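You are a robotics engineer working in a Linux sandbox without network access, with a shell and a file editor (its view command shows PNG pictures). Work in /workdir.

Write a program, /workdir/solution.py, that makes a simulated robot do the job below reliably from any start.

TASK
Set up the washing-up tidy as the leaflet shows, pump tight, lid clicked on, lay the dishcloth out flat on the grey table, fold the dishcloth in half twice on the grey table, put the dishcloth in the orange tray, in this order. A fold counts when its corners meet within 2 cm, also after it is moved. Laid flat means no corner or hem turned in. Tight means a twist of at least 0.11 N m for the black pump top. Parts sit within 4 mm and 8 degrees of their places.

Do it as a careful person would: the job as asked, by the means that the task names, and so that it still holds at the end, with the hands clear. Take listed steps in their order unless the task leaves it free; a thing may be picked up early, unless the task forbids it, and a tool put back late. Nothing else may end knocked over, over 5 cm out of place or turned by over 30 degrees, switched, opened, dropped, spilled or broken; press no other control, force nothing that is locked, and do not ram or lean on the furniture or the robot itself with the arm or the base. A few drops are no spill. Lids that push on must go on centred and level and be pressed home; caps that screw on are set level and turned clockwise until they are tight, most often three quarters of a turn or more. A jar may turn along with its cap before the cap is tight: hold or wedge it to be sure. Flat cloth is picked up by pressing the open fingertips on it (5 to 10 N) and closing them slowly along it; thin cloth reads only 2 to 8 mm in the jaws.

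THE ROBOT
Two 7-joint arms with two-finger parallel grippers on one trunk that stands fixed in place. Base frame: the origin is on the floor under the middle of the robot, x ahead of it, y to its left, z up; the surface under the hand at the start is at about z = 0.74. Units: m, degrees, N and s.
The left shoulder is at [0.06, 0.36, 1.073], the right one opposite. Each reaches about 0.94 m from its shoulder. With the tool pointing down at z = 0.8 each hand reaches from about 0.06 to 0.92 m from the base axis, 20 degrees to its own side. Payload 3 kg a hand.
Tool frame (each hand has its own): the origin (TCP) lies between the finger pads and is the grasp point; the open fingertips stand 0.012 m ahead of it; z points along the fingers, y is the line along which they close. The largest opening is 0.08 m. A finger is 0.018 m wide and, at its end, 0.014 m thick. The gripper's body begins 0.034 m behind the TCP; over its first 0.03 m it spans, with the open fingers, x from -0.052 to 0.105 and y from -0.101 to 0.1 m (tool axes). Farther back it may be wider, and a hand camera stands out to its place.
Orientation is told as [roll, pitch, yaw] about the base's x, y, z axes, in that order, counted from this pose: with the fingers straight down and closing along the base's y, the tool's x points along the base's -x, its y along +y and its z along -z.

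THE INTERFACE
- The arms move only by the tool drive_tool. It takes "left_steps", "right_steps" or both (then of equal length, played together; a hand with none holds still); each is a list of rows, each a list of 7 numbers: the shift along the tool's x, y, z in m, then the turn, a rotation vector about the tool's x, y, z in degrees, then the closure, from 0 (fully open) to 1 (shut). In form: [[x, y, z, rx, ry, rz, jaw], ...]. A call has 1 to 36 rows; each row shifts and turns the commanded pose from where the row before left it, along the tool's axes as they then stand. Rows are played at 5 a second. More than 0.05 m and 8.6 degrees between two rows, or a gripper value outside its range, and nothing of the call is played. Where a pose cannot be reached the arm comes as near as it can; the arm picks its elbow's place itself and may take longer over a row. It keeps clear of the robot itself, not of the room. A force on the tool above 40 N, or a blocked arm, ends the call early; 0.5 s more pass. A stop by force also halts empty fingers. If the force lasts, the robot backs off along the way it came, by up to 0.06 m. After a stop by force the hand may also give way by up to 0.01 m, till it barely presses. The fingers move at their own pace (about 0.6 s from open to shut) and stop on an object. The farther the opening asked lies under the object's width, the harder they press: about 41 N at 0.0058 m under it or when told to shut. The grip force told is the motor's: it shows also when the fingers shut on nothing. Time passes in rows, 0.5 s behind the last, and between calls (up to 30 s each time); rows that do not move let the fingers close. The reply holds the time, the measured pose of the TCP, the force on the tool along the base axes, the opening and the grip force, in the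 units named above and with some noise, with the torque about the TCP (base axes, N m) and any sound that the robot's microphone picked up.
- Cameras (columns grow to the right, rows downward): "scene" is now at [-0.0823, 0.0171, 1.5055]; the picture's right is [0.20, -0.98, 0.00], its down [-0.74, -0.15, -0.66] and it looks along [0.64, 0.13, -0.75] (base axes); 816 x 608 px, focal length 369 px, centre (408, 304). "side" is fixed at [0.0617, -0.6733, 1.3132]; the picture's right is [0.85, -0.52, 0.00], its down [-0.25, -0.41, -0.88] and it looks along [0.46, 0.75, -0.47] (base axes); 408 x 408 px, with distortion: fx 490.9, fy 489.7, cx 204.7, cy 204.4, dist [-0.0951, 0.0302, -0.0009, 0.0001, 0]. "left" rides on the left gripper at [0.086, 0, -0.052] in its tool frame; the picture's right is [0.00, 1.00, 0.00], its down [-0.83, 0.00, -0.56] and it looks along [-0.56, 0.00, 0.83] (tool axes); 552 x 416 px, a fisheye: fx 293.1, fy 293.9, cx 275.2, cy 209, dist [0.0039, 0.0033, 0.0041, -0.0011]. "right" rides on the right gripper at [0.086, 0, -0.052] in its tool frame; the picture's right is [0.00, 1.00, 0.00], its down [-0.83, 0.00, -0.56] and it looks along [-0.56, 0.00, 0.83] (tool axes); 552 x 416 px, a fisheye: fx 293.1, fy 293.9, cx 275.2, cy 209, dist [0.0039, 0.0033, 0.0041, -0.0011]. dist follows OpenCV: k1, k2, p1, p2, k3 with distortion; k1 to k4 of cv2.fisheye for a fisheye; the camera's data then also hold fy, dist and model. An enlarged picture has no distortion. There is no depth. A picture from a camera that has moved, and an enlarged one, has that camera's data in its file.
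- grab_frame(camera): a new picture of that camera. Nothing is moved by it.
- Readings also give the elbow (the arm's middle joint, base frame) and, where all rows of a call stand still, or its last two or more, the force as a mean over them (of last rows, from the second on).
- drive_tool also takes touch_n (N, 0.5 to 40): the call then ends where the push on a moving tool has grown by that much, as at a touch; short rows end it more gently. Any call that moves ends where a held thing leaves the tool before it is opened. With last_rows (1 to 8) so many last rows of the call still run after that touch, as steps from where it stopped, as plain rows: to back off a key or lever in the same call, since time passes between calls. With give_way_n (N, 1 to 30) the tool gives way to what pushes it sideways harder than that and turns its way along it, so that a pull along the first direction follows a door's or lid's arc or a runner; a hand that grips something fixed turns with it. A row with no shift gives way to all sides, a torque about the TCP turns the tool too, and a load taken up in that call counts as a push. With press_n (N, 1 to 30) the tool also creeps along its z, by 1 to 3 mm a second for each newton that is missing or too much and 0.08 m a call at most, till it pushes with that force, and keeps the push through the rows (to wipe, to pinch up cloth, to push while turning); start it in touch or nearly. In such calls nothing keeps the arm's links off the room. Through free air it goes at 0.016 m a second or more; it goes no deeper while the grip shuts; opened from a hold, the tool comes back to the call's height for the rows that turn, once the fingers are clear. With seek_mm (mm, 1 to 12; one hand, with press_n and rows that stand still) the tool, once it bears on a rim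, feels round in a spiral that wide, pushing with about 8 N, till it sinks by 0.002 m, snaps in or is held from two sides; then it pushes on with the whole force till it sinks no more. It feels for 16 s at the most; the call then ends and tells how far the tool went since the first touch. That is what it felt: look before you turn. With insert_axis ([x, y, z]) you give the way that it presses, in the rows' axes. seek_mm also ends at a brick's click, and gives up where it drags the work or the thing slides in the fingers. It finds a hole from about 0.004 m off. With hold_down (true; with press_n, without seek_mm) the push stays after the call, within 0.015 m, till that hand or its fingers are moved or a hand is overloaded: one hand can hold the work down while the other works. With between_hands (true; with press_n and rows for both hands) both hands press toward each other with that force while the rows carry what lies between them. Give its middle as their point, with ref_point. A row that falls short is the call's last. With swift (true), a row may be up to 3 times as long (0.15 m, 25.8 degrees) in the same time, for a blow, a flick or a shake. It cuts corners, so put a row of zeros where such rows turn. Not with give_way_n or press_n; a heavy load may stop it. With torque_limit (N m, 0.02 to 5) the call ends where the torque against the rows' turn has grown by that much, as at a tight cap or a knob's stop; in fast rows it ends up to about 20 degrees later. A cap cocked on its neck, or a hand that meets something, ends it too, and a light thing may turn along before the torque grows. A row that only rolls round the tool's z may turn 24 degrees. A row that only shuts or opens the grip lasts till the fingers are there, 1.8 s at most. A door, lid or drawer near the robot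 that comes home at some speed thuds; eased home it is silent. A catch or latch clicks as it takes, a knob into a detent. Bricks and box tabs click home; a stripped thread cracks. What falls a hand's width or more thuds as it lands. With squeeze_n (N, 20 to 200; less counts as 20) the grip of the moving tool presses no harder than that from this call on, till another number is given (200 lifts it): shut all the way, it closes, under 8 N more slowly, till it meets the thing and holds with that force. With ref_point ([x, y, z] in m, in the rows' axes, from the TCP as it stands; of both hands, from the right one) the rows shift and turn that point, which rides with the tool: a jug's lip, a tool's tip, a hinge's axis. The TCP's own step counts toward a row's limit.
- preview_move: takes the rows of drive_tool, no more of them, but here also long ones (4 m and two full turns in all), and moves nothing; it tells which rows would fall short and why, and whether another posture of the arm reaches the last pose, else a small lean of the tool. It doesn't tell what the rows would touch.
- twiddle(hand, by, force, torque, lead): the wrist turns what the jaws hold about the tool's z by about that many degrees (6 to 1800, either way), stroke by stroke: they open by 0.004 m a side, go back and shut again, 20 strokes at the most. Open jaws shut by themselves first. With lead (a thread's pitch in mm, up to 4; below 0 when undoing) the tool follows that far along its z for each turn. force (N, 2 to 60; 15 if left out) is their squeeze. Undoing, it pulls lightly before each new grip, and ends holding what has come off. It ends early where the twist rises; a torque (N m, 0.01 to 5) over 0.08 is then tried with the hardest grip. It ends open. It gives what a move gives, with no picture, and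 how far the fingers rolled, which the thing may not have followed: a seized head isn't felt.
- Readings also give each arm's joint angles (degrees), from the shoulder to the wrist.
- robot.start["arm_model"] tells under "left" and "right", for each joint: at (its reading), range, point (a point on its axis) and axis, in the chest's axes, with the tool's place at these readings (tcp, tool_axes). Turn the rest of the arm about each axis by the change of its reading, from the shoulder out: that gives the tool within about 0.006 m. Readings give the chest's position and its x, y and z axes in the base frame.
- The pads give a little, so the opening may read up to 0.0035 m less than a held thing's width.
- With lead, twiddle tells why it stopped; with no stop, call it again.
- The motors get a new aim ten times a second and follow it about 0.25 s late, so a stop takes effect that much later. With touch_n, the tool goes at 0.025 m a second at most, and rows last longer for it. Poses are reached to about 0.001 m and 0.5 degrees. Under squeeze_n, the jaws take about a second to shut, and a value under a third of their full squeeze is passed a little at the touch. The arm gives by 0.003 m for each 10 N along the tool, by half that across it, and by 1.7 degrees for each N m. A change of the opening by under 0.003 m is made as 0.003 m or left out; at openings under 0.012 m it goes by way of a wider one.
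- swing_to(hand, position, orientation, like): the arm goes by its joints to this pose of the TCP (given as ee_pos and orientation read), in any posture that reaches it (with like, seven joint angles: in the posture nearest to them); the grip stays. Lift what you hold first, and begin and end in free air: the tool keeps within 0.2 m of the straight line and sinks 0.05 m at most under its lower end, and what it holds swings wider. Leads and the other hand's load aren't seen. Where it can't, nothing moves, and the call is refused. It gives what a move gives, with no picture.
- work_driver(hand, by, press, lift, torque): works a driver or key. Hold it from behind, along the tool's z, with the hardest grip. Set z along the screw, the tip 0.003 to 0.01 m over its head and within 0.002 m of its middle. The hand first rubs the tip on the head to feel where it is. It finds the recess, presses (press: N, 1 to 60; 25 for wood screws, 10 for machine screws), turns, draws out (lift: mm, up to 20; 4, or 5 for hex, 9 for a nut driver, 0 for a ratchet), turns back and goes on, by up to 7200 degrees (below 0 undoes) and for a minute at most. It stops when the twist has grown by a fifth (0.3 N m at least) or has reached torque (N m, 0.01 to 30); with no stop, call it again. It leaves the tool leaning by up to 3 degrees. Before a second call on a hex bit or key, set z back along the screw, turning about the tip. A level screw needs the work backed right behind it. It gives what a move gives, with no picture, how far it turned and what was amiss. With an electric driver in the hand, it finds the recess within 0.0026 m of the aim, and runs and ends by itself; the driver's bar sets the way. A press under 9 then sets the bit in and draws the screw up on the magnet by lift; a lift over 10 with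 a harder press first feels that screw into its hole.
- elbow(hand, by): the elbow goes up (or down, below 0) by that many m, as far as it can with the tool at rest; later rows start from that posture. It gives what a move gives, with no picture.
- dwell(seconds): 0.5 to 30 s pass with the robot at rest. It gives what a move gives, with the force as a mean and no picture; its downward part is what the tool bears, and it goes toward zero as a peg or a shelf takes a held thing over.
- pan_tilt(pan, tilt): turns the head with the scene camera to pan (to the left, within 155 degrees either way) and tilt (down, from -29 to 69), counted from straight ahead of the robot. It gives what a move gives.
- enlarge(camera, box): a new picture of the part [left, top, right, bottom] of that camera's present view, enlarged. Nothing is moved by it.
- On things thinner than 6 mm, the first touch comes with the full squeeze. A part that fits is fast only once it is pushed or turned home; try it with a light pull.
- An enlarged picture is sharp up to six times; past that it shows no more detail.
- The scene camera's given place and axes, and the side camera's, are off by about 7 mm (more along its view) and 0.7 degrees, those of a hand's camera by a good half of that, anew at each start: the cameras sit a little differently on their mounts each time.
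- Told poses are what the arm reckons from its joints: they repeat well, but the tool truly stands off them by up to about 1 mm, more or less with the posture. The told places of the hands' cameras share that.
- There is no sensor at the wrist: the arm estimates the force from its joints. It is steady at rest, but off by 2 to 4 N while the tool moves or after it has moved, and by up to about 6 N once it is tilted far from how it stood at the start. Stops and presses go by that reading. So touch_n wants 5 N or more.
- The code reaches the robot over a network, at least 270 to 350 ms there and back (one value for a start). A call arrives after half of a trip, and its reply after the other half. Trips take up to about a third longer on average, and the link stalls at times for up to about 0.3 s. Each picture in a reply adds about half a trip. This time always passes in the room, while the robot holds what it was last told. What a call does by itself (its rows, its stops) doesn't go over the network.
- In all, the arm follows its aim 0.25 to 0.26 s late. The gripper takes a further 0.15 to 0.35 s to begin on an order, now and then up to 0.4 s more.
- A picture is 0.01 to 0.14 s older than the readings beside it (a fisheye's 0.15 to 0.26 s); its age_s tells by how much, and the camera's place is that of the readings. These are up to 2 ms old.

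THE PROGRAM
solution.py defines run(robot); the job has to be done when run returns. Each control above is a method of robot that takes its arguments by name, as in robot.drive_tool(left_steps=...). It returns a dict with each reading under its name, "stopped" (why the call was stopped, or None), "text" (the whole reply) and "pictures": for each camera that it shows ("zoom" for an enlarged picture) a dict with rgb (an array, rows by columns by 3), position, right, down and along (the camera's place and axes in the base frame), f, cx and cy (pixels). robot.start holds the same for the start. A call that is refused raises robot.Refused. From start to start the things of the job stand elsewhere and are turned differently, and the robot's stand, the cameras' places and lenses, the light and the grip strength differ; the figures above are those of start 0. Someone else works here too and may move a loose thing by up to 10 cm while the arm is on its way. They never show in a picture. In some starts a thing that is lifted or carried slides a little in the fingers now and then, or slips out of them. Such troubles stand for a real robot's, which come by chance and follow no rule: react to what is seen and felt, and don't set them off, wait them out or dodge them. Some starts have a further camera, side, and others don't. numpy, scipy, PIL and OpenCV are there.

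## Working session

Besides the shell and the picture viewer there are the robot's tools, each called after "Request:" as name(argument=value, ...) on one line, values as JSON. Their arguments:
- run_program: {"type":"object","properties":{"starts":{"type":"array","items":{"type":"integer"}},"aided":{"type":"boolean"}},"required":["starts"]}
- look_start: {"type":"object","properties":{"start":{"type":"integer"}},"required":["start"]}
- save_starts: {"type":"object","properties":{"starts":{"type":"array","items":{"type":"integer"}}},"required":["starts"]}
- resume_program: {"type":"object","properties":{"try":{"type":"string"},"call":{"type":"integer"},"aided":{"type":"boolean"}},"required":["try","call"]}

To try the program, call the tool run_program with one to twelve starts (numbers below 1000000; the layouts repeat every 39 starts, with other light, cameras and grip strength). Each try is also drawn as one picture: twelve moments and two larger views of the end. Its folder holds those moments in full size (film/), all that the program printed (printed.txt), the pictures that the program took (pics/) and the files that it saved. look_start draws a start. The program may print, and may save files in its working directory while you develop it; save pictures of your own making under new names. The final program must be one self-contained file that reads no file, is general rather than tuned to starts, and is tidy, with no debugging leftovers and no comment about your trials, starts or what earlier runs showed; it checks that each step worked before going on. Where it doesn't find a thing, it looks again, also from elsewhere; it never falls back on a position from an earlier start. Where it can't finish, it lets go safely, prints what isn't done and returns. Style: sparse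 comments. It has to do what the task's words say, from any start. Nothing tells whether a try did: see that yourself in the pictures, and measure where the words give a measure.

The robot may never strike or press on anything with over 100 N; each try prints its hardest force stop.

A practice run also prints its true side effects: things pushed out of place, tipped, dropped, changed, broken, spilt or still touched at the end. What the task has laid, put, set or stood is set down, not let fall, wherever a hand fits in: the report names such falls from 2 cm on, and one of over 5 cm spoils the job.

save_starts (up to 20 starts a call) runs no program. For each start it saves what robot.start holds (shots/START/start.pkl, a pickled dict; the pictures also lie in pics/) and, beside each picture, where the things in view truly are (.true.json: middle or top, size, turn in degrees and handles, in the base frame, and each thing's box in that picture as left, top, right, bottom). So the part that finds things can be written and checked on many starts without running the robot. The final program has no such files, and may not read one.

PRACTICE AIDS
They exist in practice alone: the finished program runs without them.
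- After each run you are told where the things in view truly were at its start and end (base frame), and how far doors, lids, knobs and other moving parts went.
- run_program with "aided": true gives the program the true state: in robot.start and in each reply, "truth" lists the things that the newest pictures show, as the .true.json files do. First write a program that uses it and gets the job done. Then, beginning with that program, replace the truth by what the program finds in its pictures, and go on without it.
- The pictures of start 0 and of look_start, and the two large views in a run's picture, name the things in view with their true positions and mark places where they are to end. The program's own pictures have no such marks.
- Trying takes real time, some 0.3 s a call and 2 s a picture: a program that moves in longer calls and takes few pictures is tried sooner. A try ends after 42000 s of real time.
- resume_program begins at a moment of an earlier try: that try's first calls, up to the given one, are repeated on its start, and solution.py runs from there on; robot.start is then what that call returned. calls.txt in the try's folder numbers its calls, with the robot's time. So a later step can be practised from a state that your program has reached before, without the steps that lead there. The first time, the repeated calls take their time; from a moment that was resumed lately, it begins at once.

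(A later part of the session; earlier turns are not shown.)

```bash
cd /workdir; cat src/a_core.py src/b_room.py
```

```text
"""Sets up the washing-up tidy, lays the dishcloth flat, folds it twice and puts it in the tray."""
from collections import namedtuple
from contextlib import suppress

import cv2
import numpy as np
from scipy import ndimage
from scipy.optimize import least_squares
from scipy.spatial.transform import Rotation

TABLE = 0.74
STAND = 0.16  # front edge of the robot's stand, which is as high as the table
AHEAD, LEFT, UP = np.eye(3)
OPEN = 0.08
GIVE = 0.00045  # m per N that the arm yields downward


class Trouble(Exception):
    """A step did not work out."""


# ---------------------------------------------------------------- geometry

def vec(*parts):
    return np.hstack(parts).astype(float)


def norm(v):
    return np.linalg.norm(v, axis=-1)


def unit(v):
    return v / np.maximum(norm(v), 1e-12)[..., None]


def wrap(angle, period=360.0):
    return (angle + period / 2) % period - period / 2


def heading(angle):
    a = np.radians(angle)
    return np.stack([np.cos(a), np.sin(a), np.zeros_like(a)], -1)


def bearing(v):
    return np.degrees(np.arctan2(v[..., 1], v[..., 0]))


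def at_height(p, z):
    return vec(p[:2], z)


def spin(rotvec):
    return Rotation.from_rotvec(rotvec, degrees=True).as_matrix()


def spin_of(matrix):
    return Rotation.from_matrix(matrix).as_rotvec(degrees=True)


def tool_axes(yaw, pitch=0.0, roll=0.0):
    return Rotation.from_euler('xyz', [roll, pitch, yaw], degrees=True).as_matrix() * [-1, 1, -1]


def apply(matrix, v):
    return (matrix @ v[..., None])[..., 0]


def lattice(*ranges):
    return np.stack(np.meshgrid(*ranges, indexing='ij'), -1).reshape(-1, len(ranges))


def balls(points, radius=0.0):
    points = np.atleast_2d(points)
    return np.c_[points, np.full(len(points), radius)]


# ---------------------------------------------------------------- obstacles

def box(centre, size, axes=np.eye(3)):
    def distance(points):
        d = np.abs((points - centre) @ axes) - np.asarray(size) / 2
        return norm(np.maximum(d, 0)) + np.minimum(d.max(-1), 0)
    return distance


def cylinder(foot, axis, radius, low, high):
    def distance(points):
        d = points - foot
        along = d @ axis
        across = np.sqrt(np.maximum((d * d).sum(-1) - along ** 2, 0)) - radius
        beyond = np.maximum(low - along, along - high)
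        return np.hypot(np.maximum(across, 0), np.maximum(beyond, 0)) + np.minimum(np.maximum(across, beyond), 0)
    return distance


def half_space(point, normal):
    return lambda points: (points - point) @ normal


def cluster(spheres):
    def distance(points):
        squares = (points ** 2).sum(-1)[..., None] - 2 * points @ spheres[:, :3].T + (spheres[:, :3] ** 2).sum(-1)
        return (np.sqrt(np.maximum(squares, 0)) - spheres[:, 3]).min(-1)
    return distance


def clearance(solids, spheres):
    """Least distance of each set of spheres (..., n, 4) from the solids."""
    least = np.full(spheres.shape[:-2], 1.0)
    for solid in solids:
        least = np.minimum(least, (solid(spheres[..., :3]) - spheres[..., 3]).min(-1))
    return least


def separation(first, second):
    """Least distance between two sets of spheres (..., n, 4)."""
    a, b = first[..., :3], second[..., :3]
    squares = (a ** 2).sum(-1)[..., :, None] - 2 * a @ np.swapaxes(b, -1, -2) + (b ** 2).sum(-1)[..., None, :]
    return (np.sqrt(np.maximum(squares, 0)) - first[..., :, None, 3] - second[..., None, :, 3]).min((-1, -2))


def carried(spheres, pos, axes):
    centres = spheres[:, :3] @ np.swapaxes(axes, -1, -2) + pos[..., None, :]
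    return np.concatenate([centres, np.broadcast_to(spheres[:, 3:], centres.shape[:-1] + (1,))], -1)


def finger_spheres(gap):
    outline = [(0, 0.012), (0.014, 0.012), (0, -0.002), (0.016, -0.002), (0.021, -0.014), (0.027, -0.027)]
    return balls([(x, side * (gap / 2 + y), z) for side in (-1, 1) for x in (-0.009, 0, 0.009) for y, z in outline])


PALM = np.vstack([
    balls(lattice([-0.012, 0.012], np.linspace(-0.093, 0.093, 15), [-0.043]), 0.009),
    balls(lattice([0], np.linspace(-0.082, 0.082, 7), [-0.062, -0.09]), 0.022),
    balls(lattice([-0.043], [-0.008, 0.008], [-0.051, -0.073]), 0.01),
    balls([(0.094, 0, -0.062)], 0.021),
    balls(np.linspace((0.03, 0, -0.09), (0.075, 0, -0.07), 5), 0.009),
    balls(lattice([0], [0], [-0.125, -0.155, -0.2]), 0.046),
    balls(lattice([0], [-0.075, 0.075], [-0.13]), 0.026)])
HULL = np.vstack([PALM[PALM[:, 3] > 0.02], balls(lattice([0], [-0.035, 0, 0.035], [-0.012]), 0.025), balls((-0.038, 0, -0.062), 0.019)])


# ---------------------------------------------------------------- kinematics

class Chain:
    """Kinematics of one arm, for many postures at once (angles in degrees)."""

    def __init__(self, model, chest, chest_axes, side):
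        frame = np.array(chest_axes, float).T
        self.at = np.array(model['at'], float)
        self.low, self.high = np.array(model['range'], float).T
        self.points = np.array(model['point']) @ frame.T + chest
        self.axes = unit(np.array(model['axis']) @ frame.T)
        self.tcp = frame @ model['tcp'] + chest
        self.tool = Rotation.from_matrix(frame @ np.array(model['tool_axes']).T).as_matrix()
        shoulder, _, upper, elbow, wrist, _, last = self.points
        ahead = self.axes[4] * np.sign(self.axes[4] @ (wrist - elbow))
        inward = -side * self.axes[5]
        self.flesh = {
            2: np.vstack([balls(np.linspace(shoulder, upper, 4)[1:], 0.075), balls(elbow + side * 0.05 * self.axes[3], 0.066)]),
            3: np.vstack([balls(elbow - side * 0.05 * self.axes[3], 0.066), balls(wrist - 0.37 * ahead, 0.07)]),
            4: np.vstack([balls([wrist - d * ahead for d in (0.3, 0.24)], 0.064),
                          balls([wrist - d * ahead + s * inward for d, s in ((0.18, 0.04), (0.12, 0.07), (0.06, 0.08))], 0.052),
                          balls(wrist + 0.07 * inward, 0.061)]),
            5: np.vstack([balls(np.linspace(wrist, last - 0.145 * self.tool[:, 2], 3), 0.054), balls(last - 0.045 * self.tool[:, 2], 0.05)])}

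    def links(self, q):
        turn, shift, frames = np.eye(3), np.zeros(3), []
        for i in range(7):
            a = np.radians(q[..., i] - self.at[i])[..., None, None]
            k = np.cross(np.eye(3), self.axes[i])
            step = np.eye(3) + np.sin(a) * k + (1 - np.cos(a)) * (k @ k)
            shift = shift + apply(turn, self.points[i] - step @ self.points[i])
            turn = turn @ step
            frames.append((turn, shift))
        return frames

    def pose(self, q):
        turn, shift = self.links(q)[-1]
        return turn @ self.tcp + shift, turn @ self.tool

    def spheres(self, q):
        frames = self.links(q)
        return np.concatenate([carried(s, frames[i][1], frames[i][0]) for i, s in self.flesh.items()], -2)

    def approach(self, q, pos, axes, rounds, swivel=None):
        """Least joint motion toward the pose; with swivel, the elbow goes that far out of the arm's upright plane."""
        for _ in range(rounds):
            frames = self.links(q)
            points = np.stack([turn @ p + shift for (turn, shift), p in zip(frames, self.points)], -2)
            hinges = np.stack([turn @ a for (turn, _), a in zip(frames, self.axes)], -2)
            turn, shift = frames[-1]
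            now = turn @ self.tcp + shift
            twist = 0.5 * np.cross(turn @ self.tool, axes, axis=-2).sum(-1)
            error = np.concatenate([pos - now, 0.3 * twist], -1)
            slope = np.concatenate([np.cross(hinges, now[..., None, :] - points), 0.3 * hinges], -1)
            if swivel is not None:
                across = unit(np.cross(UP, points[..., 4, :] - self.points[0]))
                out = ((points[..., 3, :] - self.points[0]) * across).sum(-1)
                lever = (np.cross(hinges, points[..., 3:4, :] - points) * across[..., None, :]).sum(-1) * (np.arange(7) < 3)
                error = np.concatenate([error, 0.3 * (swivel - out)[..., None]], -1)
                slope = np.concatenate([slope, 0.3 * lever[..., None]], -1)
            damped = np.swapaxes(slope, -1, -2) @ slope + 2e-5 * np.eye(error.shape[-1])
            step = np.degrees(slope @ np.linalg.solve(damped, error[..., None]))[..., 0]
            q = q + step / np.maximum(np.abs(step).max(-1, keepdims=True) / 25, 1)
        return q

    def solve(self, pos, axes, swivel):
        wrist = pos - 0.207 * axes[..., 2] - self.points[0]
        q = np.zeros(pos.shape[:-1] + (7,)) + [0, 0, 0, 120, 0, 60, 0]
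        q[..., 0] = bearing(wrist) * self.axes[0, 2]
        q[..., 1] = np.interp(norm(wrist[..., :2]), [0.3, 0.55, 0.8], [-35, 5, 65])
        q[..., 3] = np.interp(norm(wrist), [0.3, 0.55, 0.8], [165, 125, 45])
        for _ in range(2):
            turn, _ = self.links(q)[-1]
            now = turn @ self.tool
            rest = np.swapaxes(now, -1, -2) @ axes
            roll = np.degrees(np.arctan2(rest[..., 1, 0] - rest[..., 0, 1], rest[..., 0, 0] + rest[..., 1, 1]))
            q[..., 6] += roll * np.sign(self.axes[6] @ self.tool[:, 2])
            q = self.approach(q, pos, axes, 9, swivel)
        # Of the two shoulder postures with the same elbow, take the one whose upper arm is not rolled over.
        q[..., :3] = np.where(np.abs(wrap(q[..., 2:3])) > 100, q[..., :3] * (1, -1, 1) + (180, 0, 180), q[..., :3])
        middle = (self.low + self.high) / 2
        return self.approach(middle + wrap(q - middle), pos, axes, 3)

    def follow(self, q, positions, axes):
        """Postures along a path (first index), and for each step whether the arm gets there in comfort."""
        path = []
        for p, a in zip(positions, axes):
            q = self.approach(q, p, a, 3)
            path.append(q)
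        path = np.array(path)
        p, a = self.pose(path)
        reached = (norm(p - positions) < 0.001) & (np.abs(a - axes).max((-1, -2)) < 0.01)
        return path, reached & (self.leeway(path) > 3) & (path[..., 3] > 30)

    def leeway(self, q):
        return np.minimum(q - self.low, self.high - q).min(-1)

    def unsteadiness(self, q):
        """Where the joints turn far for a little height, the arm misjudges its force and chatters in contact."""
        pos, axes = self.pose(q)
        return np.maximum(norm(self.approach(q, pos + 0.001 * UP, axes, 1) - q) - 0.33, 0)


# ---------------------------------------------------------------- the robot

Pose = namedtuple('Pose', 'pos axes')
Station = namedtuple('Station', 'cost pos axes above q room tag')


class Hand:
    def __init__(self, body, name, side):
        start = body.robot.start
        self.body, self.name, self.side = body, name, side
        self.chain = Chain(start['arm_model'][name], np.array(start['chest position']), start['chest axes'], side)
        self.load = np.zeros((0, 4))
        self.read(start)
        self.aim = Pose(self.pos, self.axes)
        self.jaw = self.closure

    def read(self, reply):
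        if self.name + '_ee_pos' in reply:
            self.pos, angles, self.force, self.torque, self.q = (
                np.array(reply[f'{self.name}_{key}'], float) for key in ('ee_pos', 'orientation', 'ft_force', 'ft_torque', 'joint angles'))
            self.axes = tool_axes(*angles[::-1])
            self.gap = reply[self.name + '_finger_gap']
            self.closure = 1.0 if reply[self.name + '_grasp_force'] > 5 else float(np.clip(1 - self.gap / OPEN, 0, 1))

    @property
    def other(self):
        return self.body.right if self.side > 0 else self.body.left

    def spheres(self, q, load=None):
        load = self.load if load is None else load
        own = np.vstack([PALM, finger_spheres(self.gap), load])
        return np.concatenate([self.chain.spheres(q), carried(own, *self.chain.pose(q))], -2)

    def hull(self, q):
        return np.concatenate([self.chain.spheres(q), carried(HULL, *self.chain.pose(q))], -2)

    def bulk(self):
        return cluster(self.hull(self.q))

    def stations(self, options, solids, gap, rise, margin=0.003, load=None, near=(), alone=False, keep=40):
        """Ranks tool poses (pos, axes, cost, tag) that can be reached straight down from `rise` above.

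        The solids in `near` only have to clear the palm and the arm.
        """
        if not options:
            return []
        pos, axes, cost = (np.array([o[i] for o in options], float) for i in range(3))
        fingers = finger_spheres(gap) if load is None else np.vstack([finger_spheres(gap), load])
        solids, near, mate = list(solids), list(near), [] if alone else [self.other.bulk()]
        room = clearance(solids + near, carried(PALM, pos, axes))
        for share in (0, 0.15, 0.4, 1):
            ok = room > margin
            lifted = pos[ok] + share * rise * UP
            room[ok] = np.minimum(room[ok], clearance(solids, carried(fingers, lifted, axes[ok])))
            if share:
                room[ok] = np.minimum(room[ok], clearance(solids + near, carried(PALM, lifted, axes[ok])))
        wrist = norm(pos - 0.207 * axes[..., 2] - self.chain.points[0])
        usable = np.flatnonzero((room > margin) & (wrist < 0.81))
        order = usable[np.argsort((cost + crowding(room))[usable])]
        found = []
        for first in range(0, len(order), keep):
            swivels = -self.side * np.array([0, 0.07, 0.15, -0.07])
            index = np.repeat(order[first:first + keep], len(swivels))
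            swivel = np.tile(swivels, len(index) // len(swivels))
            heights = np.linspace(0, rise, 2 + int(rise / 0.03))[:, None, None] * UP
            q = self.chain.solve(pos[index], axes[index], swivel)
            path, fine = self.chain.follow(q, pos[index] + heights, np.broadcast_to(axes[index], (len(heights),) + axes[index].shape))
            arm_room = clearance(solids + near + mate, self.chain.spheres(path)).min(0)
            hand_room = clearance(mate, carried(PALM, pos[index] + heights, axes[index])).min(0)
            strain = (np.maximum(15 - self.chain.leeway(path).min(0), 0) / 10 + np.maximum(12 - path[..., 5].min(0), 0) / 6
                      + np.maximum(45 - path[..., 3].min(0), 0) / 15 + np.abs(path[-1] - self.q).max(-1) / 300 + (q[:, 2] / 90) ** 2
                      + 6 * self.chain.unsteadiness(q))
            total = cost[index] + crowding(room[index]) + crowding(np.minimum(arm_room, hand_room) / 2) + strain
            for k in np.flatnonzero(fine.all(0) & (arm_room > margin + 0.003) & (hand_room > 0.01)):
                i = index[k]
                found.append(Station(total[k], pos[i], axes[i], pos[i] + rise * UP, path[-1, k], room[i], options[i][3]))
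            if len(found) > 5:
                break
        return sorted(found, key=lambda s: s.cost)

    def swing_room(self, start, end, solids, level):
        """Clearance of a move by the joints, or -1 if it strays or tips what is held."""
        q = np.linspace(start, end, 3 + int(np.abs(end - start).max() / 4))
        pos, axes = self.chain.pose(q)
        line = np.linspace(pos[0], pos[-1], 20)
        stray = norm(pos[:, None] - line).min(1).max() > 0.17 or pos[:, 2].min() < min(pos[0, 2], pos[-1, 2]) - 0.04
        if stray or (level and (axes[:, 2] @ axes[0, 2]).min() < np.cos(np.radians(level))):
            return -1
        room = clearance(solids, self.spheres(q))
        needed = np.minimum(np.minimum(room[0] + 0.002 * np.arange(len(q)), room[-1] + 0.002 * np.arange(len(q))[::-1]) - 0.003, 0.025)
        return (room - needed).min()

    def route(self, goal, solids, level, detour):
        solids = list(solids) + [self.other.bulk()]
        if not detour and self.swing_room(self.q, goal, solids, level) > 0:
            return [goal]
        (start_pos, start_axes), end_pos = self.chain.pose(self.q), self.chain.pose(goal)[0]
        random = np.random.default_rng(detour)
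        for attempt in range(13 * detour, 60):
            count = 1 + attempt % 3
            shares = (np.arange(count) + random.uniform(0.2, 0.8, count) if attempt > 2 else np.arange(count) + 0.5) / count
            q = self.q + shares[:, None] * (goal - self.q)
            pos = start_pos + shares[:, None] * (end_pos - start_pos)
            pos = pos + [0, -0.03 * self.side, 0.03] + random.uniform(-1, 1, (count, 3)) * min(0.004 * attempt, 0.12) + 0.002 * attempt * UP
            axes = self.chain.pose(q)[1]
            if level:
                lean = np.cross(apply(axes, start_axes[2]), UP)
                axes = spin(np.degrees(np.arcsin(np.clip(norm(lean), 0, 1)))[:, None] * unit(lean)) @ axes
            q = self.chain.approach(q, pos, axes, 8)
            stops = [self.q, *q, goal]
            free = self.chain.leeway(q).min() > 3 and clearance(solids, self.spheres(q)).min() > 0.02
            if free and all(self.swing_room(a, b, solids, level) > 0 for a, b in zip(stops, stops[1:])):
                return stops[1:]
        return None

    def swing(self, stations, solids, level=None):
        """Goes above the first of the stations to which there is a free way."""
        queue = [(station, 0) for station in stations[:8]]
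        for station, detour in queue:
            route = self.route(station.q, solids, level, detour)
            if route is None:
                continue
            try:
                for q in route:
                    pos, axes = (station.above, station.axes) if q is route[-1] else self.chain.pose(q)
                    angles = Rotation.from_matrix(axes * [-1, 1, -1]).as_euler('xyz', degrees=True)
                    reply = self.body.call('swing_to', hand=self.name, position=pos.tolist(), orientation=angles.tolist(), like=q.tolist())
                    self.aim = Pose(self.pos, self.axes) if reply['stopped'] else Pose(pos, axes)
                    if reply['stopped']:
                        raise Trouble(f'the {self.name} arm was stopped: {reply["stopped"]}')
                return station
            except self.body.robot.Refused:
                log('   REFUSED', sys.exc_info()[1])  #DEV
                queue.append((station, detour + 1))
        raise Trouble(f'there is no free way for the {self.name} arm')

    def go_home(self, solids, busy=()):
        """Goes to the side, and higher up if the other arm is to pass close by."""
        places = [vec(0.4, 0.36 if self.side > 0 else -0.48, z) for z in (1.1, 1.3)]
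        hindrance = lambda q: 300 * max(0.04 - clearance(busy, self.hull(q)), 0)
        if norm(self.pos - places).min() > 0.03 or hindrance(self.q):
            options = [(pos, tool_axes(yaw), abs(yaw) / 50 + 3 * n, None) for n, pos in enumerate(places) for yaw in (0, -20, 20)]
            self.swing(sorted(self.stations(options, solids, self.gap, 0.0), key=lambda s: s.cost + hindrance(s.q)), solids)
            if busy and self.pos[2] > 1.2: log('   PARKED HIGH', self.name, 'room %.3f' % clearance(busy, self.hull(self.q)))  #DEV

    def park(self, solids, busy=()):
        try:
            self.go_home(solids, busy)
        except Trouble:
            self.other.go_home(solids)
            self.go_home(solids, busy)

    def rows(self, poses):
        rows = []
        for pos, axes, jaw in poses:
            rows.append([*((pos - self.aim.pos) @ self.aim.axes).tolist(), *spin_of(self.aim.axes.T @ axes).tolist(), float(jaw)])
            self.aim, self.jaw = Pose(pos, axes), float(jaw)
        return rows

    def resync(self, stopped, pressed):
        """Rows count from the commanded pose, which stops and presses shift."""
        if stopped:
            self.aim = Pose(self.pos, self.axes)
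            if abs(self.closure - self.jaw) > 0.05:
                self.jaw = self.closure
        elif pressed:
            self.aim = Pose(self.pos - GIVE * self.force[2] * UP, self.aim.axes)
        elif norm(self.force) < 7 and (norm(self.aim.pos - self.pos) > 0.005 or norm(spin_of(self.aim.axes @ self.axes.T)) > 1.5):
            self.aim = Pose(self.pos, self.axes)

    def path(self, pos=None, axes=None, step=0.03, turn=7.0, count=1, start=None):
        start = start or self.aim
        shift = np.zeros(3) if pos is None else pos - start[0]
        rotvec = np.zeros(3) if axes is None else spin_of(axes @ start[1].T)
        count = int(max(count, np.ceil(norm(shift) / step), np.ceil(norm(rotvec) / turn)))
        return [(start[0] + s * shift, spin(s * rotvec) @ start[1], self.jaw) for s in np.arange(1, count + 1) / count]

    def move(self, pos=None, axes=None, step=0.03, turn=7.0, count=1, **options):
        return self.body.play({self: self.path(pos, axes, step, turn, count)}, **options)

    def set_gap(self, gap, **options):
        self.jaw = float(np.clip(1 - gap / OPEN, 0, 1))
        return self.move(**options)

    def press(self, force, rows, **options):
        return self.move(count=rows, press_n=force, insert_axis=(-UP @ self.axes).tolist(), **options)


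def crowding(room):
    return 3 * np.exp(-np.maximum(room, 0) / 0.007)


class Body:
    def __init__(self, robot):
        self.robot = robot
        self.left, self.right = Hand(self, 'left', 1), Hand(self, 'right', -1)
        self.heard = ''

    def call(self, control, **arguments):
        reply = getattr(self.robot, control)(**arguments)
        self.left.read(reply)
        self.right.read(reply)
        self.heard += str(reply.get('heard') or '')
        trace(self, control, arguments, reply)  #DEV
        return reply

    def play(self, paths, **options):
        rows = {hand.name + '_steps': hand.rows(poses) for hand, poses in paths.items()}
        for first in range(0, len(next(iter(rows.values()))), 36):
            try:
                reply = self.call('drive_tool', **{key: r[first:first + 36] for key, r in rows.items()}, **options)
            except self.robot.Refused as refusal:
                for hand in paths:
                    hand.resync(True, False)
                raise Trouble(f'a move was refused: {refusal}')
            reply['stopped'] = reply['stopped'] or next((key for key in reply if 'out of reach' in key), None)
            if reply['stopped']:
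                break
        for hand in paths:
            hand.resync(reply['stopped'], 'press_n' in options)
        return reply
# ---------------------------------------------------------------- the things

# Round parts as stacked cylinders (radius, from, to) on their own z axis; the pump's spout lies along its x.
ROUND = {
    'bottle': [(0.025, 0, 0.076), (0.02, 0.076, 0.082), (0.013, 0.082, 0.0993)],
    'dish': [(0.028, 0, 0.028)],
    'brush': [(0.0235, 0, 0.03), (0.016, 0.03, 0.064)],
    'tin': [(0.022, 0, 0.075)],
    'lid': [(0.0225, 0, 0.017)],
    'pump': [(0.003, 0, 0.05), (0.017, 0.05, 0.066), (0.01, 0.066, 0.09)]}
BOXES = {'base': (0.216, 0.08, 0.022), 'block': (0.048, 0.048, 0.056), 'tray': (0.19, 0.24, 0.022)}
WELLS = {'bottle': (-0.07, 0.026), 'dish': (0.0, 0.029), 'tin': (0.07, 0.023)}
STACKED = {'pump': ('bottle', 0.04), 'brush': ('dish', 0.004), 'lid': ('tin', 0.069)}
# In the leaflet's order: the heights to grip each part at, its width there, and how much higher it stands on the rim of its seat.
Part = namedtuple('Part', 'grips width rim')
PARTS = {'bottle': Part((0.069, 0.074), 0.05, 0.016), 'pump': Part((0.062,), 0.034, 0.0095), 'dish': Part((0.029,), 0.056, 0.016),
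         'brush': Part((0.052,), 0.032, 0.024), 'tin': Part((0.052, 0.062), 0.044, 0.016), 'lid': Part((0.0185,), 0.045, 0.006)}
WELL_FLOOR = 0.006
COLLAR = 0.058


def upright(pos, yaw=0.0):
    return Pose(np.array(pos, float), spin(yaw * UP))


def on(pose, local):
    return pose.pos + np.asarray(local, float) @ pose.axes.T


def solids_of(name, pose):
    if name in BOXES:
        return [box(on(pose, UP * BOXES[name][2] / 2), BOXES[name], pose.axes)]
    solids = [cylinder(pose.pos, pose.axes[:, 2], *part) for part in ROUND[name]]
    if name == 'pump':
        solids.append(box(on(pose, (0.02, 0, 0.086)), (0.028, 0.008, 0.008), pose.axes))
    return solids


def spheres_of(name, pose):
    rims = [(r * np.cos(a), r * np.sin(a), z) for r, *ends in ROUND[name] for z in ends for a in np.arange(8) * np.pi / 4]
    return balls(on(pose, rims), 0.002)


class Room:
    """What is known of where things are. The table stands square to the robot, between a wall on the left and a counter."""

    def __init__(self):
        self.things, self.fitted, self.lifted = {}, [], set()
        self.front, self.wall = 0.24, 0.53
        self.cloth = np.zeros((0, 4))

    def solids(self, *without):
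        solids = [half_space(TABLE * UP, UP), half_space(vec(0, self.wall, 0), vec(0, -1, 0)),
                  half_space(vec(self.front + 0.71, 0, 0), vec(-1, 0, 0)),
                  box(vec(self.front + 0.4, self.wall - 1.4, 0.5), (0.9, 1.0, 0.86)), cylinder(vec(-0.15, 0, 0), UP, 0.1, 0, 1.7)]
        if 'base' not in self.things:
            return solids + [box(vec(0.7, 0.1, TABLE), (0.9, 1.2, 0.25)), box(vec(0.9, 0.3, TABLE), (0.4, 0.8, 0.56))]
        solids.append(box(vec(self.leaflet_foot() + 0.096, self.wall - 0.29, TABLE + 0.1325), (0.012, 0.58, 0.335), spin([0, 36, 0])))
        if len(self.cloth) and 'cloth' not in without:
            solids.append(cluster(self.cloth))
        return solids + [s for name, pose in self.things.items() if name not in without for s in solids_of(name, pose)]

    def leaflet_foot(self):
        """The leaflet leans back from a line behind the base."""
        return max(self.front + 0.45, on(self.things['base'], lattice([-0.108, 0.108], [-0.04, 0.04], [0]))[:, 0].max())

    def seat(self, name):
        if name in WELLS:
            return on(self.things['base'], (WELLS[name][0], 0, WELL_FLOOR))
        holder, height = STACKED[name]
        return self.things[holder].pos + height * UP

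    def place(self, name, pose):
        """Notes where a thing is; what is fitted to the base goes along with it."""
        self.things[name] = pose
        for part in self.fitted * (name == 'base'):
            self.things[part] = Pose(self.seat(part), self.things[part].axes)
```

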